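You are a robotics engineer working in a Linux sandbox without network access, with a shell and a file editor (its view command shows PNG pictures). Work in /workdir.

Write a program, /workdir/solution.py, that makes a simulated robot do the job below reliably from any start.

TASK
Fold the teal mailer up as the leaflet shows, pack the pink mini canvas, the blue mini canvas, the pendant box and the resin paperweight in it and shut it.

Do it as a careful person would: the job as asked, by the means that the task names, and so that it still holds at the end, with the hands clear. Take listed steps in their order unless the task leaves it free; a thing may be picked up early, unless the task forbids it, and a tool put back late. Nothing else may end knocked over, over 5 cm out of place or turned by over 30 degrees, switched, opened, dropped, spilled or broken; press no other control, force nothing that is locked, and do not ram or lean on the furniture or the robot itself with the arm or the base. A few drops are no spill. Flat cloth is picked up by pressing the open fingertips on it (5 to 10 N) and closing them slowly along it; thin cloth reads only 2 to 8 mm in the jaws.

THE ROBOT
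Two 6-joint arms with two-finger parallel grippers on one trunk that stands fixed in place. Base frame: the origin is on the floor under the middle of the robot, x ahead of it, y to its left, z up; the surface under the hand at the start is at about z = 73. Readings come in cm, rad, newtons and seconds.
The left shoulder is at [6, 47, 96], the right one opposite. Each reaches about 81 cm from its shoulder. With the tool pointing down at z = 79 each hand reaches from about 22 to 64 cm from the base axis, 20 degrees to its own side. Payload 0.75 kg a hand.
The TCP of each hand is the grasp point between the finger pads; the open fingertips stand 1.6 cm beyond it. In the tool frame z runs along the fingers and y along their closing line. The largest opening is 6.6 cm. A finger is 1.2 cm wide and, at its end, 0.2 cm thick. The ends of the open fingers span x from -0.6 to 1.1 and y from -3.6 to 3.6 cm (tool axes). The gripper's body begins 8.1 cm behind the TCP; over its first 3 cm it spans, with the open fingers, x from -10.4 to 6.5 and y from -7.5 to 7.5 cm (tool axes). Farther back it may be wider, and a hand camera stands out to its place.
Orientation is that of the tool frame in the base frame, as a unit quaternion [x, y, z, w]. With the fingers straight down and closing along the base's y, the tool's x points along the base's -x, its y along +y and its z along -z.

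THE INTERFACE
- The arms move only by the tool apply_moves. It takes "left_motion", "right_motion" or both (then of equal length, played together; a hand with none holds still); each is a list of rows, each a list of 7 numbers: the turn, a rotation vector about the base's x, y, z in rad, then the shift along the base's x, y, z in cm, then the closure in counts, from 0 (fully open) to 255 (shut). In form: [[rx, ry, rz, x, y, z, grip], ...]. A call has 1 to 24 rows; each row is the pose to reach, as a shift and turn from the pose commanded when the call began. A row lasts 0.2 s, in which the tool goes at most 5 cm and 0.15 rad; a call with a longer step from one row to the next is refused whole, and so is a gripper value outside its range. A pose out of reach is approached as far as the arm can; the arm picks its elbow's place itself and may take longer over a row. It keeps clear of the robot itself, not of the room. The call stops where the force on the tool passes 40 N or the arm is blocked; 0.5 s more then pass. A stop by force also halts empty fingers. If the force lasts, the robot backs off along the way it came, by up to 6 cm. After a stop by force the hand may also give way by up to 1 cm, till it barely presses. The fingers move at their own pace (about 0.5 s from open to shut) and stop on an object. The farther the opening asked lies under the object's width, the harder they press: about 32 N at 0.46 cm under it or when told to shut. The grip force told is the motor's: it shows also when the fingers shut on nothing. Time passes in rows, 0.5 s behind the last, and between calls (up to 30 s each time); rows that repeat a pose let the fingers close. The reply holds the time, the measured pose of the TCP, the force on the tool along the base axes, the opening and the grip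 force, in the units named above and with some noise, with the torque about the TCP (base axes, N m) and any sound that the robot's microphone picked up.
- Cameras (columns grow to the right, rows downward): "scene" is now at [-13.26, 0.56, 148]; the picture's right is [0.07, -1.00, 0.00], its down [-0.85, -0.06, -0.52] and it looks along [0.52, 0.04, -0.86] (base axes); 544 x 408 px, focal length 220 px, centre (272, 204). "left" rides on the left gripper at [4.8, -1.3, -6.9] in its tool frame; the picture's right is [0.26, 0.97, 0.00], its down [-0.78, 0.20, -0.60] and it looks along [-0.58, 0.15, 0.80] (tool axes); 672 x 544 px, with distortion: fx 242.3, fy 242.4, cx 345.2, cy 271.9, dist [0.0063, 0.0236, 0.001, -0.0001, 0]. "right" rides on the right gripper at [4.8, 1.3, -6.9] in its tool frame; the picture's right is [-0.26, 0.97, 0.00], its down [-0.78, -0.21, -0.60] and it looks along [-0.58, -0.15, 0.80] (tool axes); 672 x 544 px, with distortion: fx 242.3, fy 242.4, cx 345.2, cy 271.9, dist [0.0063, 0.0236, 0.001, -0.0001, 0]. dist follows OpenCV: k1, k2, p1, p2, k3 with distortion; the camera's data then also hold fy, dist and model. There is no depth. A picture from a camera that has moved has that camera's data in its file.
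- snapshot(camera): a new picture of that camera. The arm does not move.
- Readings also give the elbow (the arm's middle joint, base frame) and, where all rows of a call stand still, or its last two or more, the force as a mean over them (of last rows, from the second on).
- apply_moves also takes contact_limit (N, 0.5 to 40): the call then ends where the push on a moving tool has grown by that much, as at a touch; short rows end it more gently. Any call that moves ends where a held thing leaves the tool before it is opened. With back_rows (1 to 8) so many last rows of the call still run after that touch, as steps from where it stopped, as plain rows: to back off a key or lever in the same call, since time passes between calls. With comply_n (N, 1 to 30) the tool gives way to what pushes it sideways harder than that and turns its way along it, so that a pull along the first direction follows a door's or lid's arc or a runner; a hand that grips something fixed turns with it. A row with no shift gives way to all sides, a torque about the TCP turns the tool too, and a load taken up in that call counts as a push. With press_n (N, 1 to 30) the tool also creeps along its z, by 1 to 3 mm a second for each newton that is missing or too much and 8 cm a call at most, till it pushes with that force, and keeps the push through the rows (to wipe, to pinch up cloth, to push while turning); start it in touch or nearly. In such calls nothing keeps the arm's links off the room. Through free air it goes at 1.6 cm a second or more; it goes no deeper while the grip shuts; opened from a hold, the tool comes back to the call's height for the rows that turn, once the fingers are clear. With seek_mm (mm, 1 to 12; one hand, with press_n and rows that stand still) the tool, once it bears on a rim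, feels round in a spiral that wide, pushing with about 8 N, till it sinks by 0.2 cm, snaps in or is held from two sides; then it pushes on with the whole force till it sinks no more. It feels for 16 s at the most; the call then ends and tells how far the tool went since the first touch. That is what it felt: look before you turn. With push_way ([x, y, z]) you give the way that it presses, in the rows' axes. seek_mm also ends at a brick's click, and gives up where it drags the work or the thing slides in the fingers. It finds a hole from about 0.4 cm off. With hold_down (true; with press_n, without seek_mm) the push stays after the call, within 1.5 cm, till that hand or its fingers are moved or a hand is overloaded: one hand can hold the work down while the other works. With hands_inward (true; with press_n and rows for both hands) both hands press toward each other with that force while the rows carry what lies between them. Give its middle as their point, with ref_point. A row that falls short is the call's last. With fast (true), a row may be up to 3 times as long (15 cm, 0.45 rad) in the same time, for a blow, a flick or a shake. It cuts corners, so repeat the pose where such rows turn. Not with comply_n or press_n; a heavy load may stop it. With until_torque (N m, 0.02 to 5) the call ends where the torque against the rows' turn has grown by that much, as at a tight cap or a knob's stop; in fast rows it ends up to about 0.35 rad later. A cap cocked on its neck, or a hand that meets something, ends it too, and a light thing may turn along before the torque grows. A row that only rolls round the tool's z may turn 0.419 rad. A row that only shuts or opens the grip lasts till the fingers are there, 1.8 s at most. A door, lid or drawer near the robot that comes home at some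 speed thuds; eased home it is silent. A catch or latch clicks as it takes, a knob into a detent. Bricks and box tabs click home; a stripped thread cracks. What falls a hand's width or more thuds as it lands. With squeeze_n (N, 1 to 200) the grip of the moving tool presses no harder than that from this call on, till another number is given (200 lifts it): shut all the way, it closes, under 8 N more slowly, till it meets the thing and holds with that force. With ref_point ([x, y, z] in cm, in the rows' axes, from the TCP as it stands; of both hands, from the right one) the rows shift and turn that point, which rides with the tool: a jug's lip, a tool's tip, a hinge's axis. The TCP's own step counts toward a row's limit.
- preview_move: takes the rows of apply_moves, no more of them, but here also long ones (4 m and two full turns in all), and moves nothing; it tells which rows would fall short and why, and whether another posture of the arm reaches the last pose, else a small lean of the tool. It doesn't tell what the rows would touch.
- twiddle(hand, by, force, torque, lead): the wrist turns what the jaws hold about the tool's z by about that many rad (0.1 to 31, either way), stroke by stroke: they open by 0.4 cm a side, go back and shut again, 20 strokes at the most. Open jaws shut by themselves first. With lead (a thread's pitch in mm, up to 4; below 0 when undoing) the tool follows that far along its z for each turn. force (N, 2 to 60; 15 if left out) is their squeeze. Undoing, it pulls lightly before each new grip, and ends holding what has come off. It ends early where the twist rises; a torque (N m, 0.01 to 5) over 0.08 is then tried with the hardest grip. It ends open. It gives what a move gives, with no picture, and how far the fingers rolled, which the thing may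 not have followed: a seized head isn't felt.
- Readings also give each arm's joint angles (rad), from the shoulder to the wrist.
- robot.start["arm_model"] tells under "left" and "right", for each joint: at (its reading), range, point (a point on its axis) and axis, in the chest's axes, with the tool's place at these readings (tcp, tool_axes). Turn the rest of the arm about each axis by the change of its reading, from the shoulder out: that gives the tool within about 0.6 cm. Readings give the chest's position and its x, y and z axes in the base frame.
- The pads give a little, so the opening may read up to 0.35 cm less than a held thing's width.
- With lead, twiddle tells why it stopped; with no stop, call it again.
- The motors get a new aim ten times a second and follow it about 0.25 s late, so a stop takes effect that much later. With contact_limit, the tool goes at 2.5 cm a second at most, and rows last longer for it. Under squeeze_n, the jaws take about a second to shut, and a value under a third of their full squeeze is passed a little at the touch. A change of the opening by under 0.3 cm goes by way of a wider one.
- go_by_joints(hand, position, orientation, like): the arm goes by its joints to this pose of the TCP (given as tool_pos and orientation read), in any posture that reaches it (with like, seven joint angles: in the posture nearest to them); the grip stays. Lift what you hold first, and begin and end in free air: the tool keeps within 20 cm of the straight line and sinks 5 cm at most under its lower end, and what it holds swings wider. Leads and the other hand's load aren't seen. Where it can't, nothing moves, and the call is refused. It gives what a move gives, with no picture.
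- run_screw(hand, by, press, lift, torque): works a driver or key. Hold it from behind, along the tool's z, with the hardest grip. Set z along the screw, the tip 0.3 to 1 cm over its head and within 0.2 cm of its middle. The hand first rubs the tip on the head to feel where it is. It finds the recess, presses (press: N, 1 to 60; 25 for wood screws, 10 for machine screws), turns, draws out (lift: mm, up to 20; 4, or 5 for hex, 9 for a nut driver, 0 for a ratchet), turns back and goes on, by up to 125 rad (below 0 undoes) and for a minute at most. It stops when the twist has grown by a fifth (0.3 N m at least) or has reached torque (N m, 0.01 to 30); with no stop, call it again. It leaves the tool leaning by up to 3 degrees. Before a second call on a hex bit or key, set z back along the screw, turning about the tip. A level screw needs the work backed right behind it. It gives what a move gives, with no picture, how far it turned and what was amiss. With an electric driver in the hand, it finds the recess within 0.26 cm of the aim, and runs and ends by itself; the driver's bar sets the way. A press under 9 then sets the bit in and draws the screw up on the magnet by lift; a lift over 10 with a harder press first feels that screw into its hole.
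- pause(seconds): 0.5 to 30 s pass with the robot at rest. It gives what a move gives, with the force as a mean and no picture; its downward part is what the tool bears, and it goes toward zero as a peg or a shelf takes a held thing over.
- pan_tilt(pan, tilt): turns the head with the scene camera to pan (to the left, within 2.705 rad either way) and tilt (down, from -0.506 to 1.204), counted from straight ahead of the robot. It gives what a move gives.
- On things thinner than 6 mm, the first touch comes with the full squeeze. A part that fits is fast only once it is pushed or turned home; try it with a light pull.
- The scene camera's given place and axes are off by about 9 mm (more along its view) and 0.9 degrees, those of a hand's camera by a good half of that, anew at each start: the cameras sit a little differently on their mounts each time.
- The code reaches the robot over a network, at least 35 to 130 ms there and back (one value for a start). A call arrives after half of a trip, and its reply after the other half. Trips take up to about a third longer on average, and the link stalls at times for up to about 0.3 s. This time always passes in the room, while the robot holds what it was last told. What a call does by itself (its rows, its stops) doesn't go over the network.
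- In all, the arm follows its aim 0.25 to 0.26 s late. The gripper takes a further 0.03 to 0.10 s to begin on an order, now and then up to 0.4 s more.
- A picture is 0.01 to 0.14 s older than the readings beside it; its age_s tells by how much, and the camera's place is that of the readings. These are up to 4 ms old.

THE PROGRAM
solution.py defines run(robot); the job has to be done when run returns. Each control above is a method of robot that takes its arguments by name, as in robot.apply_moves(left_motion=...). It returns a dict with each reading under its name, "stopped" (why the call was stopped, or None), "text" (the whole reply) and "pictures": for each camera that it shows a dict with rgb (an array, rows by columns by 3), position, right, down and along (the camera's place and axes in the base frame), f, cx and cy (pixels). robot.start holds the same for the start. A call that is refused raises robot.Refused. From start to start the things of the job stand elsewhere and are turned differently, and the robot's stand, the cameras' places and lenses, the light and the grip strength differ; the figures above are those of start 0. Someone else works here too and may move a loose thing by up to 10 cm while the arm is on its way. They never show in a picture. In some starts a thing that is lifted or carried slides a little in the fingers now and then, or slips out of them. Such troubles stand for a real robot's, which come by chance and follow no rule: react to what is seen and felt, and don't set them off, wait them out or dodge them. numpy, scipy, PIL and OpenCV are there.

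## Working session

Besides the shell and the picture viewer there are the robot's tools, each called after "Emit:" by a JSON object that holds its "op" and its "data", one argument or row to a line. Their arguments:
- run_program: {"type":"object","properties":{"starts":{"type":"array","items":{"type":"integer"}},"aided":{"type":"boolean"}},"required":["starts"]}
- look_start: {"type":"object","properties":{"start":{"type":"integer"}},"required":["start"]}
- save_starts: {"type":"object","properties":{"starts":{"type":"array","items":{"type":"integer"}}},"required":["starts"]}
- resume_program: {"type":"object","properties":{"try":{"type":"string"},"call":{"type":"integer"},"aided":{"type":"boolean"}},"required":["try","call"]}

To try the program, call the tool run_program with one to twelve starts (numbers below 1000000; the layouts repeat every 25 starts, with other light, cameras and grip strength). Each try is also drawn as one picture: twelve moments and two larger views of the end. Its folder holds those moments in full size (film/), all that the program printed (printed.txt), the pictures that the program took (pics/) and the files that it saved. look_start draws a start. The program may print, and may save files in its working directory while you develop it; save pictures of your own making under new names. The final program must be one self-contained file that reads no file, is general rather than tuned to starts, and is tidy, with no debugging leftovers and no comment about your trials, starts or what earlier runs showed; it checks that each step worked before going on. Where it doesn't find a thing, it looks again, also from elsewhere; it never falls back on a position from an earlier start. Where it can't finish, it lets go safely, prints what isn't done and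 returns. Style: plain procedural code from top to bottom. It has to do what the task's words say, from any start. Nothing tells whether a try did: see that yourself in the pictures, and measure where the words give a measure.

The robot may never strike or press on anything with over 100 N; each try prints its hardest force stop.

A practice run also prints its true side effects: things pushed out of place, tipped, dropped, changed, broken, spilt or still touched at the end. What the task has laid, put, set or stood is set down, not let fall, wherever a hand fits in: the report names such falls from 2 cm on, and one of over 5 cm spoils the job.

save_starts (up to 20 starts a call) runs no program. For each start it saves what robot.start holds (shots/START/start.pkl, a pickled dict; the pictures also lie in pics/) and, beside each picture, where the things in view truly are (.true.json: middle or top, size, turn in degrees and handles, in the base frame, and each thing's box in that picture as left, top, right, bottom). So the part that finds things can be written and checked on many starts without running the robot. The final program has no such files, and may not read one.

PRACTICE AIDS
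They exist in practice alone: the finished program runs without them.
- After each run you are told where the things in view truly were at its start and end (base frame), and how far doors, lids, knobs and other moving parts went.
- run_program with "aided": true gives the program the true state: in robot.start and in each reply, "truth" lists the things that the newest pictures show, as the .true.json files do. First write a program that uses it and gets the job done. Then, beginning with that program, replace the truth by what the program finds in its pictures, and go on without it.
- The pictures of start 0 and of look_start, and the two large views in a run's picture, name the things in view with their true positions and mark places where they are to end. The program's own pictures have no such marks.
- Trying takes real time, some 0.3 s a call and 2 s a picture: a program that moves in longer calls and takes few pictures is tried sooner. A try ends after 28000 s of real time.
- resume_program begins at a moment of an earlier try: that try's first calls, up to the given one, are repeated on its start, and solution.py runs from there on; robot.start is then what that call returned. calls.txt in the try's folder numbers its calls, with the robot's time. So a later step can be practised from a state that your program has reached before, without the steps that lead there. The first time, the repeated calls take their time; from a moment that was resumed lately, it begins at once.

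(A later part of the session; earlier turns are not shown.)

```bash
cd /workdir; ls runs | tail -20; for s in 1 3 5 7 8 9 10 12 13 14 20 21; do echo "=== $s"; grep -E "^## [0-9]|^###" runs/085_start$s/log.txt | cut -c1-200 | tail -n +8; done
```

```text
084_start18
084_start2
084_start20
084_start22
084_start3
084_start4
084_start8
084_start9
085_start1
085_start10
085_start12
085_start13
085_start14
085_start20
085_start21
085_start3
085_start5
085_start7
085_start8
085_start9
=== 1
## 629 close_side_R -> True t1049 wall1334 M[41.98 28.73] 94 back=85 bearL=75 bearR=90 fearL=72 fearR=90 front=86 innerR=98 lid=-2 outerL=23 outerR=90 topR=82
## 674 close_side_L -> True t1126 wall1448 M[39.76 27.9 ] -128 back=85 bearL=90 bearR=90 fearL=90 fearR=90 front=86 innerL=98 innerR=98 outerL=90 outerR=90 topL=82 topR=82
## 712 fold_wing_R -> True t1230 wall1581 M[41.41 27.55] 93 back=85 bearL=90 bearR=90 fearL=90 fearR=90 front=87 innerL=98 innerR=98 outerL=90 outerR=90 topL=82 topR=82 wingR=88
## 752 fold_wing_L -> True t1322 wall1686 M[42.09 21.45] -85 back=85 bearL=90 bearR=90 fearL=90 fearR=90 front=87 innerL=98 innerR=98 outerL=90 outerR=90 topL=82 topR=82 wingL=84 wingR=88
## 802 pack_pinkcanvas -> False t1418 wall1799 M[57.53 21.42] 144 back=85 bearL=90 bearR=90 fearL=90 fearR=90 front=91 innerL=98 innerR=98 outerL=90 outerR=90 topL=82 topR=82 wingL=84 wingR=88
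## 802 pack_pinkcanvas -> False t1418 wall1802 M[57.53 21.42] 144 back=85 bearL=90 bearR=90 fearL=90 fearR=90 front=91 innerL=98 innerR=98 outerL=90 outerR=90 topL=82 topR=82 wingL=84 wingR=88
### END 6 left ['pack the pink canvas'] t 1417.5
=== 3
## 536 close_side_R -> True t959 wall1222 M[41.19 29.05] 92 back=86 bearL=84 bearR=90 fearL=72 fearR=90 front=86 innerR=98 lid=4 outerL=29 outerR=90 topR=82
## 599 close_side_L -> False t1073 wall1418 M[41.9  28.15] -132 back=88 bearL=88 bearR=90 fearL=88 fearR=90 front=84 innerL=29 innerR=98 outerL=40 outerR=90 topL=54 topR=82
## 628 close_side_L -> True t1113 wall1485 M[41.73 28.62] -132 back=86 bearL=90 bearR=90 fearL=90 fearR=90 front=86 innerL=98 innerR=98 lid=2 outerL=90 outerR=90 topL=82 topR=82
## 665 fold_wing_R -> False t1212 wall1602 M[41.67 27.87] 91 back=87 bearL=90 bearR=90 fearL=90 fearR=90 front=87 innerL=98 innerR=98 lid=2 outerL=90 outerR=90 topL=82 topR=82 wingR=100
## 676 fold_wing_R -> False t1232 wall1619 M[41.75 28.05] 91 back=87 bearL=90 bearR=90 fearL=90 fearR=90 front=87 innerL=98 innerR=98 outerL=90 outerR=90 topL=82 topR=82 wingR=52
### END 8 left ['bend the right wing of the lid'] t 1231.7
=== 5
## 325 crease_sides -> True t674 wall848 M[41.28 28.31] 89 back=71 bearL=72 bearR=82 fearL=79 fearR=77 front=85 lid=2 outerL=29 outerR=28
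## 354 close_side_R -> True t722 wall917 M[43.09 28.7 ] 88 back=86 bearL=72 bearR=90 fearL=79 fearR=90 front=86 innerR=98 lid=2 outerL=29 outerR=90 topR=82
## 368 close_side_L -> False t747 wall956 M[40.15 29.26] -128 back=86 bearL=72 bearR=90 fearL=79 fearR=90 front=93 innerR=98 lid=2 outerL=11 outerR=90 topR=82
## 396 crease_sides -> True t813 wall1032 M[41.15 28.96] 89 back=86 bearL=72 bearR=90 fearL=79 fearR=90 front=89 innerR=98 lid=2 outerL=31 outerR=90 topR=82
## 438 close_side_L -> True t892 wall1131 M[40.94 28.86] -127 back=86 bearL=90 bearR=90 fearL=90 fearR=90 front=86 innerL=98 innerR=98 outerL=90 outerR=90 topL=82 topR=82
## 475 fold_wing_R -> True t992 wall1251 M[40.58 27.33] 94 back=87 bearL=90 bearR=90 fearL=90 fearR=90 front=87 innerL=98 innerR=98 outerL=90 outerR=90 topL=82 topR=82 wingR=84
## 511 fold_wing_L -> True t1083 wall1374 M[38.68 23.61] -81 back=87 bearL=90 bearR=90 fearL=90 fearR=90 front=87 innerL=98 innerR=98 lid=-4 outerL=90 outerR=90 topL=82 topR=82 wingL=83 wingR=84
## 593 pack_pinkcanvas -> True t1208 wall1528 M[44.06 35.16] -67 back=89 bearL=90 bearR=90 fearL=90 fearR=90 front=87 innerL=98 innerR=98 lid=-3 outerL=90 outerR=90 topL=82 topR=82 wingL=83 wingR=84
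## 634 pack_bluecanvas -> True t1268 wall1595 M[44.19 35.24] -67 back=89 bearL=90 bearR=90 fearL=90 fearR=90 front=87 innerL=98 innerR=98 lid=-4 outerL=90 outerR=90 topL=82 topR=82 wingL=83 wingR=84
## 672 pack_pendantbox -> True t1319 wall1652 M[43.95 35.15] -67 back=90 bearL=90 bearR=90 fearL=90 fearR=90 front=87 innerL=98 innerR=98 lid=-4 outerL=90 outerR=90 topL=82 topR=82 wingL=83 wingR=84
## 704 pack_paperweight -> True t1366 wall1698 M[44.16 35.26] -67 back=89 bearL=90 bearR=90 fearL=90 fearR=90 front=87 innerL=98 innerR=98 lid=-4 outerL=90 outerR=90 topL=82 topR=82 wingL=83 wingR=84
## 729 fold_tuck -> True t1403 wall1744 M[43.53 34.92] -31 back=89 bearL=90 bearR=90 fearL=90 fearR=90 front=87 innerL=98 innerR=98 lid=-3 outerL=90 outerR=90 topL=82 topR=82 tuck=55 wingL=83 wingR=84
## 748 shut_lid -> False t1444 wall1791 M[42.35 35.23] -28 back=90 bearL=90 bearR=90 fearL=90 fearR=90 front=87 innerL=98 innerR=98 lid=19 outerL=90 outerR=90 topL=82 topR=82 tuck=56 wingL=83 wingR=84
## 763 shut_lid -> True t1485 wall1838 M[41.27 33.32] -31 back=90 bearL=90 bearR=90 fearL=90 fearR=90 front=87 innerL=98 innerR=98 lid=90 outerL=90 outerR=90 topL=82 topR=82 tuck=90 wingL=83 wingR=84
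### END 0 left [] t 1485.4
### FINAL [41.2, 34.2, 73.1] y-30 t0 back=91 front=89 innerL=85 lid=91 outerL=90 topL=95 topR=83 tuck=88
=== 7
## 452 close_side_L -> True t846 wall1064 M[39.78 28.5 ] -128 back=86 bearL=90 bearR=90 fearL=90 fearR=90 front=86 innerL=98 innerR=98 lid=2 outerL=90 outerR=90 topL=82 topR=82
## 488 fold_wing_R -> True t947 wall1183 M[41.37 27.06] 94 back=85 bearL=90 bearR=90 fearL=90 fearR=90 front=87 innerL=98 innerR=98 outerL=90 outerR=90 topL=82 topR=82 wingR=87
## 523 fold_wing_L -> True t1036 wall1306 M[42.54 24.12] -87 back=85 bearL=90 bearR=90 fearL=90 fearR=90 front=87 innerL=98 innerR=98 outerL=90 outerR=90 topL=82 topR=82 wingL=85 wingR=87
## 556 pack_pinkcanvas -> True t1079 wall1369 M[43.89 37.62] -63 back=83 bearL=90 bearR=90 fearL=90 fearR=90 front=87 innerL=98 innerR=98 outerL=90 outerR=90 topL=82 topR=82 wingL=85 wingR=87
## 614 pack_bluecanvas -> False t1190 wall1485 M[43.89 37.62] -63 back=83 bearL=90 bearR=90 fearL=90 fearR=90 front=87 innerL=98 innerR=98 outerL=90 outerR=90 topL=82 topR=82 wingL=85 wingR=87
## 650 pack_bluecanvas -> False t1264 wall1552 M[43.89 37.62] -63 back=83 bearL=90 bearR=90 fearL=90 fearR=90 front=87 innerL=98 innerR=98 outerL=90 outerR=90 topL=82 topR=82 wingL=85 wingR=87
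### END 5 left ['pack the blue canvas'] t 1263.6
=== 8
## 388 close_side_L -> True t792 wall967 M[41.53 28.54] -130 back=85 bearL=90 bearR=90 fearL=90 fearR=90 front=86 innerL=98 innerR=98 lid=4 outerL=90 outerR=90 topL=82 topR=82
## 423 fold_wing_R -> True t890 wall1079 M[40.59 27.29] 94 back=84 bearL=90 bearR=90 fearL=90 fearR=90 front=87 innerL=98 innerR=98 lid=4 outerL=90 outerR=90 topL=82 topR=82 wingR=84
## 459 fold_wing_L -> True t983 wall1185 M[43.59 25.5 ] -85 back=84 bearL=90 bearR=90 fearL=90 fearR=90 front=87 innerL=98 innerR=98 outerL=90 outerR=90 topL=82 topR=82 wingL=85 wingR=84
## 511 pack_pinkcanvas -> True t1058 wall1281 M[44.12 37.39] -63 back=85 bearL=90 bearR=90 fearL=90 fearR=90 front=87 innerL=98 innerR=98 outerL=90 outerR=90 topL=82 topR=82 wingL=85 wingR=84
## 546 pack_bluecanvas -> True t1113 wall1352 M[44.07 37.01] -63 back=85 bearL=90 bearR=90 fearL=90 fearR=90 front=87 innerL=98 innerR=98 lid=-2 outerL=90 outerR=90 topL=82 topR=82 wingL=85 wingR=84
## 580 pack_pendantbox -> True t1163 wall1416 M[44.23 36.95] -62 back=86 bearL=90 bearR=90 fearL=90 fearR=90 front=87 innerL=98 innerR=98 lid=-2 outerL=90 outerR=90 topL=82 topR=82 wingL=85 wingR=84
## 615 pack_paperweight -> True t1212 wall1472 M[44.05 37.01] -63 back=85 bearL=90 bearR=90 fearL=90 fearR=90 front=87 innerL=98 innerR=98 lid=-2 outerL=90 outerR=90 topL=82 topR=82 wingL=85 wingR=84
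## 638 fold_tuck -> True t1249 wall1523 M[44.08 34.98] -29 back=85 bearL=90 bearR=90 fearL=90 fearR=90 front=87 innerL=98 innerR=98 lid=4 outerL=90 outerR=90 topL=82 topR=82 tuck=47 wingL=85 wingR=84
## 659 shut_lid -> False t1309 wall1592 M[44.28 34.12] 148 back=90 bearL=90 bearR=90 fearL=90 fearR=90 front=87 innerL=98 innerR=98 lid=-4 outerL=90 outerR=90 topL=82 topR=82 tuck=58 wingL=85 wingR=84
## 711 shut_lid -> False t1389 wall1705 M[43.71 29.62] 145 back=90 bearL=90 bearR=90 fearL=90 fearR=90 front=102 innerL=98 innerR=98 lid=-4 outerL=90 outerR=90 topL=82 topR=82 tuck=58 wingL=85 wingR=8
### END 1 left ['shut the lid'] t 1388.8
=== 9
## 336 close_side_L -> True t692 wall863 M[40.51 29.21] -128 back=85 bearL=90 bearR=90 fearL=90 fearR=90 front=86 innerL=98 innerR=98 outerL=90 outerR=90 topL=82 topR=82
## 375 fold_wing_R -> True t795 wall980 M[41.26 26.4 ] 92 back=85 bearL=90 bearR=90 fearL=90 fearR=90 front=87 innerL=98 innerR=98 outerL=90 outerR=90 topL=82 topR=82 wingR=85
## 420 fold_wing_L -> True t906 wall1106 M[56.13 25.27] -12 back=85 bearL=90 bearR=90 fearL=90 fearR=90 front=87 innerL=98 innerR=98 lid=2 outerL=90 outerR=90 topL=82 topR=82 wingL=85 wingR=85
## 471 pack_pinkcanvas -> True t974 wall1187 M[43.87 36.29] -64 back=88 bearL=90 bearR=90 fearL=90 fearR=90 front=87 innerL=98 innerR=98 outerL=90 outerR=90 topL=82 topR=82 wingL=85 wingR=85
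## 532 pack_bluecanvas -> False t1080 wall1293 M[43.87 36.29] -64 back=88 bearL=90 bearR=90 fearL=90 fearR=90 front=87 innerL=98 innerR=98 outerL=90 outerR=90 topL=82 topR=82 wingL=85 wingR=85
## 592 pack_bluecanvas -> False t1185 wall1400 M[43.87 36.29] -64 back=88 bearL=90 bearR=90 fearL=90 fearR=90 front=87 innerL=98 innerR=98 outerL=90 outerR=90 topL=82 topR=82 wingL=85 wingR=85
### END 5 left ['pack the blue canvas'] t 1184.9
=== 10
## 407 close_side_L -> True t786 wall1008 M[41.09 29.  ] -128 back=86 bearL=90 bearR=90 fearL=90 fearR=90 front=86 innerL=98 innerR=98 lid=2 outerL=90 outerR=90 topL=82 topR=82
## 445 fold_wing_R -> True t888 wall1120 M[41.05 26.62] 91 back=85 bearL=90 bearR=90 fearL=90 fearR=90 front=87 innerL=98 innerR=98 outerL=90 outerR=90 topL=82 topR=82 wingR=84
## 482 fold_wing_L -> True t979 wall1229 M[44.6 25.5] -85 back=85 bearL=90 bearR=90 fearL=90 fearR=90 front=87 innerL=98 innerR=98 outerL=90 outerR=90 topL=82 topR=82 wingL=87 wingR=84
## 529 pack_pinkcanvas -> True t1051 wall1326 M[44.52 35.73] -63 back=86 bearL=90 bearR=90 fearL=90 fearR=90 front=87 innerL=98 innerR=98 lid=-3 outerL=90 outerR=90 topL=82 topR=82 wingL=87 wingR=84
## 585 pack_bluecanvas -> False t1161 wall1438 M[44.52 35.73] -63 back=86 bearL=90 bearR=90 fearL=90 fearR=90 front=87 innerL=98 innerR=98 lid=-3 outerL=90 outerR=90 topL=82 topR=82 wingL=87 wingR=84
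## 644 pack_bluecanvas -> False t1272 wall1541 M[44.52 35.73] -63 back=86 bearL=90 bearR=90 fearL=90 fearR=90 front=87 innerL=98 innerR=98 lid=-3 outerL=90 outerR=90 topL=82 topR=82 wingL=87 wingR=84
### END 5 left ['pack the blue canvas'] t 1271.6
=== 12
## 307 close_side_L -> True t646 wall800 M[40.85 29.69] -129 back=85 bearL=90 bearR=90 fearL=90 fearR=90 front=86 innerL=98 innerR=98 lid=2 outerL=90 outerR=90 topL=82 topR=82
## 344 fold_wing_R -> True t747 wall916 M[40.48 27.17] 93 back=84 bearL=90 bearR=90 fearL=90 fearR=90 front=87 innerL=98 innerR=98 outerL=90 outerR=90 topL=82 topR=82 wingR=85
## 381 fold_wing_L -> True t840 wall1019 M[42.   24.07] -82 back=84 bearL=90 bearR=90 fearL=90 fearR=90 front=87 innerL=98 innerR=98 lid=-2 outerL=90 outerR=90 topL=82 topR=82 wingL=84 wingR=85
## 427 pack_pinkcanvas -> True t911 wall1098 M[44.04 37.17] -64 back=86 bearL=90 bearR=90 fearL=90 fearR=90 front=87 innerL=98 innerR=98 lid=-2 outerL=90 outerR=90 topL=82 topR=82 wingL=84 wingR=85
## 463 pack_bluecanvas -> True t968 wall1155 M[44.02 37.09] -64 back=85 bearL=90 bearR=90 fearL=90 fearR=90 front=87 innerL=98 innerR=98 lid=-3 outerL=90 outerR=90 topL=82 topR=82 wingL=84 wingR=85
## 502 pack_pendantbox -> True t1022 wall1219 M[44.05 37.03] -64 back=86 bearL=90 bearR=90 fearL=90 fearR=90 front=87 innerL=98 innerR=98 lid=-2 outerL=90 outerR=90 topL=82 topR=82 wingL=84 wingR=85
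## 537 pack_paperweight -> True t1073 wall1280 M[44.02 37.07] -64 back=86 bearL=90 bearR=90 fearL=90 fearR=90 front=87 innerL=98 innerR=98 lid=-3 outerL=90 outerR=90 topL=82 topR=82 wingL=84 wingR=85
## 561 fold_tuck -> True t1110 wall1336 M[44.09 36.05] -29 back=86 bearL=90 bearR=90 fearL=90 fearR=90 front=87 innerL=98 innerR=98 lid=3 outerL=90 outerR=90 topL=82 topR=82 tuck=47 wingL=84 wingR=85
## 576 shut_lid -> True t1155 wall1399 M[43.63 35.62] -29 back=90 bearL=90 bearR=90 fearL=90 fearR=90 front=87 innerL=98 innerR=98 lid=135 outerL=90 outerR=90 topL=82 topR=82 tuck=90 wingL=84 wingR=85
### END 0 left [] t 1155.3
### FINAL [44.1, 35.4, 73.1] y-31 t0 back=91 front=89 innerL=85 lid=91 outerL=90 topL=95 tuck=89
=== 13
## 391 close_side_L -> True t757 wall940 M[41.08 28.95] -129 back=86 bearL=90 bearR=90 fearL=90 fearR=90 front=86 innerL=98 innerR=98 lid=3 outerL=90 outerR=90 topL=82 topR=82
## 428 fold_wing_R -> True t855 wall1049 M[41.41 26.47] 95 back=86 bearL=90 bearR=90 fearL=90 fearR=90 front=87 innerL=98 innerR=98 lid=4 outerL=90 outerR=90 topL=82 topR=82 wingR=82
## 466 fold_wing_L -> True t944 wall1152 M[43.61 25.49] -87 back=86 bearL=90 bearR=90 fearL=90 fearR=90 front=87 innerL=98 innerR=98 outerL=90 outerR=90 topL=82 topR=82 wingL=85 wingR=82
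## 521 pack_pinkcanvas -> True t1018 wall1250 M[43.88 36.87] -65 back=83 bearL=90 bearR=90 fearL=90 fearR=90 front=87 innerL=98 innerR=98 outerL=90 outerR=90 topL=82 topR=82 wingL=85 wingR=82
## 563 pack_bluecanvas -> True t1080 wall1327 M[43.9  36.84] -65 back=85 bearL=90 bearR=90 fearL=90 fearR=90 front=87 innerL=98 innerR=98 outerL=90 outerR=90 topL=82 topR=82 wingL=85 wingR=82
## 598 pack_pendantbox -> True t1126 wall1392 M[43.78 36.9 ] -65 back=83 bearL=90 bearR=90 fearL=90 fearR=90 front=87 innerL=98 innerR=98 outerL=90 outerR=90 topL=82 topR=82 wingL=85 wingR=82
## 636 pack_paperweight -> True t1176 wall1458 M[43.89 36.85] -65 back=85 bearL=90 bearR=90 fearL=90 fearR=90 front=87 innerL=98 innerR=98 outerL=90 outerR=90 topL=82 topR=82 wingL=85 wingR=82
## 661 fold_tuck -> True t1213 wall1512 M[43.45 35.12] -31 back=85 bearL=90 bearR=90 fearL=90 fearR=90 front=87 innerL=98 innerR=98 lid=5 outerL=90 outerR=90 topL=82 topR=82 tuck=46 wingL=85 wingR=82
## 682 shut_lid -> False t1272 wall1583 M[44.83 34.55] 148 back=90 bearL=90 bearR=90 fearL=90 fearR=90 front=87 innerL=98 innerR=98 lid=-6 outerL=90 outerR=90 topL=82 topR=82 tuck=40 wingL=85 wingR=82
## 741 shut_lid -> False t1366 wall1712 M[43.14 26.67] 141 back=90 bearL=90 bearR=90 fearL=90 fearR=90 front=104 innerL=98 innerR=98 lid=-6 outerL=90 outerR=90 topL=82 topR=82 tuck=40 wingL=85 wingR=8
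### END 1 left ['shut the lid'] t 1365.9
=== 14
## 394 close_side_L -> True t765 wall967 M[40.74 28.53] -130 back=85 bearL=90 bearR=90 fearL=90 fearR=90 front=86 innerL=98 innerR=98 lid=2 outerL=90 outerR=90 topL=82 topR=82
## 430 fold_wing_R -> True t867 wall1084 M[40.67 26.94] 94 back=83 bearL=90 bearR=90 fearL=90 fearR=90 front=87 innerL=98 innerR=98 lid=3 outerL=90 outerR=90 topL=82 topR=82 wingR=87
## 468 fold_wing_L -> True t960 wall1197 M[41.61 23.26] -86 back=83 bearL=90 bearR=90 fearL=90 fearR=90 front=87 innerL=98 innerR=98 outerL=90 outerR=90 topL=82 topR=82 wingL=84 wingR=87
## 506 pack_pinkcanvas -> True t1010 wall1268 M[43.95 35.4 ] -67 back=86 bearL=90 bearR=90 fearL=90 fearR=90 front=87 innerL=98 innerR=98 outerL=90 outerR=90 topL=82 topR=82 wingL=84 wingR=87
## 555 pack_bluecanvas -> False t1087 wall1352 M[43.95 35.4 ] -67 back=86 bearL=90 bearR=90 fearL=90 fearR=90 front=87 innerL=98 innerR=98 outerL=90 outerR=90 topL=82 topR=82 wingL=84 wingR=87
## 588 pack_bluecanvas -> False t1160 wall1424 M[43.95 35.4 ] -67 back=86 bearL=90 bearR=90 fearL=90 fearR=90 front=87 innerL=98 innerR=98 outerL=90 outerR=90 topL=82 topR=82 wingL=84 wingR=87
### END 5 left ['pack the blue canvas'] t 1159.5
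=== 20
## 409 close_side_L -> True t775 wall963 M[40.59 27.7 ] -129 back=85 bearL=90 bearR=90 fearL=90 fearR=90 front=86 innerL=98 innerR=98 lid=4 outerL=90 outerR=90 topL=82 topR=82
## 444 fold_wing_R -> True t872 wall1070 M[40.72 26.97] 93 back=83 bearL=90 bearR=90 fearL=90 fearR=90 front=87 innerL=98 innerR=98 lid=3 outerL=90 outerR=90 topL=82 topR=82 wingR=86
## 482 fold_wing_L -> True t964 wall1187 M[39.52 20.82] -85 back=83 bearL=90 bearR=90 fearL=90 fearR=90 front=87 innerL=98 innerR=98 outerL=90 outerR=90 topL=82 topR=82 wingL=84 wingR=86
## 534 pack_pinkcanvas -> True t1037 wall1278 M[44.44 36.43] -62 back=88 bearL=90 bearR=90 fearL=90 fearR=90 front=87 innerL=98 innerR=98 outerL=90 outerR=90 topL=82 topR=82 wingL=84 wingR=86
## 574 pack_bluecanvas -> True t1098 wall1353 M[44.56 36.61] -62 back=88 bearL=90 bearR=90 fearL=90 fearR=90 front=87 innerL=98 innerR=98 lid=-3 outerL=90 outerR=90 topL=82 topR=82 wingL=84 wingR=86
## 613 pack_pendantbox -> True t1149 wall1419 M[44.5  36.44] -62 back=89 bearL=90 bearR=90 fearL=90 fearR=90 front=87 innerL=98 innerR=98 lid=-3 outerL=90 outerR=90 topL=82 topR=82 wingL=84 wingR=86
## 651 pack_paperweight -> True t1200 wall1483 M[44.56 36.65] -62 back=88 bearL=90 bearR=90 fearL=90 fearR=90 front=87 innerL=98 innerR=98 lid=-3 outerL=90 outerR=90 topL=82 topR=82 wingL=84 wingR=86
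## 676 fold_tuck -> True t1238 wall1536 M[44.62 34.34] -28 back=88 bearL=90 bearR=90 fearL=90 fearR=90 front=87 innerL=98 innerR=98 lid=-6 outerL=90 outerR=90 topL=82 topR=82 tuck=52 wingL=84 wingR=86
## 696 shut_lid -> False t1282 wall1590 M[42.   30.36] -27 back=90 bearL=90 bearR=90 fearL=90 fearR=90 front=87 innerL=98 innerR=98 lid=14 outerL=90 outerR=90 topL=82 topR=82 tuck=55 wingL=84 wingR=86
## 715 shut_lid -> False t1323 wall1638 M[39.17 24.97] -27 back=90 bearL=90 bearR=90 fearL=90 fearR=90 front=87 innerL=98 innerR=98 lid=14 outerL=90 outerR=90 topL=82 topR=82 tuck=56 wingL=84 wingR=86
### END 1 left ['shut the lid'] t 1322.8
=== 21
## 302 close_side_R -> True t586 wall763 M[42.09 28.83] 86 back=85 bearL=74 bearR=90 fearL=72 fearR=90 front=86 innerR=98 lid=3 outerL=34 outerR=90 topR=82
## 347 close_side_L -> True t666 wall863 M[40.47 28.32] -127 back=85 bearL=90 bearR=90 fearL=90 fearR=90 front=86 innerL=98 innerR=98 lid=2 outerL=90 outerR=90 topL=82 topR=82
## 385 fold_wing_R -> True t766 wall986 M[41.19 26.61] 92 back=85 bearL=90 bearR=90 fearL=90 fearR=90 front=87 innerL=98 innerR=98 lid=6 outerL=90 outerR=90 topL=82 topR=82 wingR=86
## 423 fold_wing_L -> True t857 wall1090 M[44.18 25.7 ] -87 back=85 bearL=90 bearR=90 fearL=90 fearR=90 front=87 innerL=98 innerR=98 outerL=90 outerR=90 topL=82 topR=82 wingL=85 wingR=86
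## 475 pack_pinkcanvas -> True t929 wall1173 M[44.25 36.29] -64 back=84 bearL=90 bearR=90 fearL=90 fearR=90 front=87 innerL=98 innerR=98 outerL=90 outerR=90 topL=82 topR=82 wingL=85 wingR=86
## 517 pack_bluecanvas -> True t991 wall1248 M[44.27 36.24] -65 back=84 bearL=90 bearR=90 fearL=90 fearR=90 front=87 innerL=98 innerR=98 lid=-2 outerL=90 outerR=90 topL=82 topR=82 wingL=85 wingR=86
## 556 pack_pendantbox -> True t1039 wall1317 M[44.29 36.24] -65 back=84 bearL=90 bearR=90 fearL=90 fearR=90 front=87 innerL=98 innerR=98 outerL=90 outerR=90 topL=82 topR=82 wingL=85 wingR=86
## 590 pack_paperweight -> True t1084 wall1373 M[44.25 36.21] -65 back=84 bearL=90 bearR=90 fearL=90 fearR=90 front=87 innerL=98 innerR=98 lid=-2 outerL=90 outerR=90 topL=82 topR=82 wingL=85 wingR=86
## 613 fold_tuck -> True t1119 wall1429 M[44.03 34.75] -30 back=84 bearL=90 bearR=90 fearL=90 fearR=90 front=87 innerL=98 innerR=98 lid=4 outerL=90 outerR=90 topL=82 topR=82 tuck=48 wingL=85 wingR=86
## 633 shut_lid -> False t1176 wall1507 M[42.62 31.16] 150 back=90 bearL=90 bearR=90 fearL=90 fearR=90 front=87 innerL=98 innerR=98 lid=71 outerL=90 outerR=90 topL=82 topR=82 tuck=52 wingL=85 wingR=86
## 665 shut_lid -> False t1257 wall1604 M[46.26 37.26] 149 back=90 bearL=90 bearR=90 fearL=90 fearR=90 front=87 innerL=98 innerR=98 lid=-8 outerL=90 outerR=90 topL=82 topR=82 tuck=28 wingL=85 wingR=86
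### END 1 left ['shut the lid'] t 1256.8
```

```bash
cd /workdir/dev; wc -l p_*.py dbg.py; cat p_shut.py; cat p_main.py
```

```text
   73 p_arm.py
   63 p_finger.py
   32 p_head.py
   82 p_item.py
   81 p_item2.py
  209 p_look.py
   43 p_main.py
  242 p_model.py
  135 p_move.py
  352 p_ops.py
  187 p_pack.py
   69 p_see.py
  135 p_shut.py
  206 p_side.py
  127 dbg.py
 2036 total


# ---------------------------------------------------------------- the wings, the tuck flap and the lid
def on_rim(height, back=0.0, dive=19):
    """The right tool's pose with its shut fingers over the top of the right wall, reaching straight out from the shoulder."""
    point = (S['mailer'] @ [9.5, -3, 6.3 + height, 1])[:3]
    out = unit((point - S['shift']['right'] - S['chain']['right']['points'][0]) * (1, 1, 0))
    turn = frame(out * cosine(dive) - UP * sine(dive), np.cross(UP, out)) @ S['twist']['right']
    return pose(turn, point - back * out - turn @ [1.2, 0, -0.2])


def pin_down():
    """Holds the mailer down by its right wall with the right hand. Tells whether the hand bears on it."""
    if not (travel('right', on_rim(9, 14, 55), TABLE + 14, grip=255) and move('right', on_rim(4, 6))):
        return False
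    look('right', None, 0.1, 1.5)
    move('right', on_rim(2))
    settle('right', on_rim(2))
    for depth in (0.8, 1.5, 2.2):
        move('right', on_rim(-depth), step=1, touching=True)
        if true_pose('right')[2, 3] - aim_of('right')[2, 3] > 0.8:
            return True
    return False


def unpin():
    move('right', on_rim(2), touching=True)
    rebase('right')
    move('right', on_rim(4, 6), on_rim(9, 14, 55))


def on_card(name, spot, slant, s, angle, back=0.0):
    """The tool's pose with its tips at a spot of a panel that is folded by this angle. The fingers come from the blank's lid end, slanted toward its x."""
    turns, shifts = fold({**S['angles'], name: angle})
    k, out = NAMES.index(name), np.array([sine(slant), cosine(slant), 0])
    return at(turns[k] @ (np.array([*spot, 0]) + back * out) + shifts[k], turns[k] @ frame(-out, s * UP), tip_of())


def crease_flap(name, spot, slants, peak, rest, seconds):
    """Pinches a flap of the lid, bends it to the peak, holds it there and eases it back. Tells whether it was held all the way."""
    def way(s, slant):
        start = angle_of(name)
        return [on_card(name, spot, slant, s, start, 6)] + [on_card(name, spot, slant, s, a) for a in np.linspace(start, peak, 5)]

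    def bent(start, end):
        return [on_card(name, spot, slant, s, a) for a, in stepwise([[start], [end]])]

    s, slant = min([(s, slant) for s in (1, -1) for slant in slants], key=lambda c: strain('left', way(*c)))
    if not come_to(lambda: way(s, slant), {name: 6, 'lid': 4}):
        return False
    start = angle_of(name)
    move('left', on_card(name, spot, slant, s, start, 4), on_card(name, spot, slant, s, start), grip=counts(4.5))
    held = pinch('left', on_card(name, spot, slant, s, start))
    if held:
        move('left', *bent(start, peak), touching=True, turn=0.09)
        held = has_card('left') and apart(true_pose('left'), on_card(name, spot, slant, s, peak)) < 4
        wait(seconds)
        move('left', *bent(peak, rest), touching=True, turn=0.09)
        S['angles'][name] = rest
    unpinch('left')
    move('left', on_card(name, spot, slant, s, angle_of(name), 7))
    return held


def fold_wing(side):
    """Bends a wing of the lid inward while the other hand holds the mailer."""
    name, sign = 'wing' + side, outward(side)[0]
    if not station(*((41, 27, 92) if side == 'R' else (43, 25, -88)), 2):
        return False
    done = (hold_lid('L') if side == 'R' else pin_down()) and crease_flap(name, (11.4 * sign, 18.6), [60 * sign], 147, 100, 24)
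    if side == 'R':
        leave_lid()
    else:
        unpin()
    park('right')
    if done:
        S['angles'][name] = 85
    return see_mailer({name: 5 if done else 48, 'lid': 4}, 1.2) and done and angle_of(name) > 72


def fold_tuck():
    done = station(43, 33, -28) and crease_flap('tuck', (0, 25.7), [0, 15, -15], 112, 56, 0.5)
    return see_mailer({'tuck': 24, 'lid': 6}) and done and angle_of('tuck') > 30


def on_lid(back, lid, point, turn, tip):
    """The tool's pose that puts a tip at a point, both point and turn being given as on the flat blank and riding with the lid."""
    turns, shifts = fold({'back': back, 'lid': lid})
    k = NAMES.index('lid')
    return at(turns[k] @ point + shifts[k], turns[k] @ turn, tip)


def cupping(s, back, lid, tuck, lean):
    """The pose and grip that put one fingertip on the lid's back and the other on the tuck flap's, the hand leaning toward the lid's back."""
    tip = np.array([0, 23.15 + 3.5 * cosine(tuck) + 0.14 * sine(tuck), 3.5 * sine(tuck) - 0.14 * cosine(tuck)])
    along, closing = np.array([0, -cosine(lean), sine(lean)]), np.array([0, sine(lean), cosine(lean)])
    opening = np.clip((tip[2] + 0.14) / closing[2] + np.interp(tuck, (70, 100), (1.2, 0)), 0, 6.6)
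    return on_lid(back, lid, tip, frame(along, s * closing), tip_of(s, opening)), counts(opening)


def shut_lid():
    """Holds the tuck flap bent in with one finger while the other brings the lid down, then presses the lid home."""
    def stops():
        back, lid, tuck = angle_of('back'), angle_of('lid'), angle_of('tuck')
        return [(back, lid, tuck - 10, 25), (back, lid, 80, 30), (back, lid + 8, 108, 38), (90, max(lid + 12, 24), 109, 42), (90, 66, 109, 42), (90, 71, 106, 42)]

    def poised(s, back):
        T = cupping(s, *stops()[0])[0]
        return shifted(T, -back * T[:3, 2])

    def on_top(lid, lean, opening):
        turn = frame([0, -cosine(lean), sine(lean)], s * np.array([0, sine(lean), cosine(lean)]))
        return on_lid(90, lid, np.array([0, 19.1, -0.14]), turn, tip_of(-s, opening)), counts(opening)

    if not station(43, 34, -26, 4):
        return False
    s = better_way_round(lambda s: [cupping(s, *stop)[0] for stop in stops()])
    if not come_to(lambda: [poised(s, 5)] + [cupping(s, *stop)[0] for stop in stops()], {'tuck': 6, 'lid': 4}):
        return False
    move('left', poised(s, 1.5), grip=cupping(s, *stops()[0])[1])
    look('left', {'tuck': 4, 'lid': 3}, 0.8)
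    settle('left', poised(s, 0.3), 0.15)
    gently = {'touching': True, 'step': 1.2, 'turn': 0.07}
    going = play({'left': [cupping(s, *stop) for stop in stops()[:1] + stepwise(stops(), 5)]}, **gently)
    if going and apart(true_pose('left'), aim_of('left')) < 1.8:
        if play({'left': [on_top(*stop) for stop in stepwise([(71, 42, 4.8), (75, 56, 4.8), (78, 70, 5.6), (81, 80, 6.6), (96, 88, 6.6)], 4)]}, **gently):
            wait(15)
    lift_off('left', 8, grip=0)
    S['angles'].update(back=90, lid=20, tuck=60)
    travel('left', at([0, -14, 16], frame([0, 1, -0.9], [s, 0, 0]), tip_of()), TABLE + 22)
    S['angles'].update(lid=90, tuck=90)
    if look('left', {'lid': 78}) and angle_of('lid') > 84:
        return True
    S['angles'].update(lid=25, tuck=58)
    return find_mailer({'lid': 66, 'tuck': 30}) and angle_of('lid') > 84


# ---------------------------------------------------------------- the job
def job():
    """The steps in their order: what each is, and the call that does it and tells whether it worked."""
    return [('find the mailer', find_mailer),
            ('fold the front wall up', fold_front),
            ('fold the back wall up and its right ear in', fold_back),
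            ('fold the left back ear in', fold_ear, 'bearL'),
            ('fold the left front ear in', fold_ear, 'fearL'),
            ('fold the right front ear in', fold_ear, 'fearR'),
            ('raise the side walls', crease_sides),
            ('lock the right side wall', close_side, 'R'),
            ('lock the left side wall', close_side, 'L'),
            ('bend the right wing of the lid', fold_wing, 'R'),
            ('bend the left wing of the lid', fold_wing, 'L'),
            *[('pack the ' + name, pack, name) for name in THINGS],
            ('bend the tuck flap', fold_tuck),
            ('shut the lid', shut_lid)]


def clear_hands():
    """Sets down whatever a hand still holds, and takes both hands away."""
    for hand in HANDS:
        if S['grip'][hand] and S['now'][hand + '_grip_width'] > 3.5 and S['now'][hand + '_grip_force'] > 5:
            T = aim_of(hand)
            move(hand, shifted(T, UP * (TABLE + 1 - T[2, 3])), contact_limit=8)
        if S['grip'][hand]:
            unpinch(hand, 6.6)
        park(hand)


def run(robot):
    begin(robot)
    steps = job()
    try:
        park('right')
        while steps and any(steps[0][1](*steps[0][2:]) for _ in range(4)):
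            steps.pop(0)
    except robot.Refused as refusal:
        print('A move was refused:', refusal)
    clear_hands()
    print('Not done: ' + ', '.join(step[0] for step in steps) if steps else 'The mailer is folded, packed and shut.')
```

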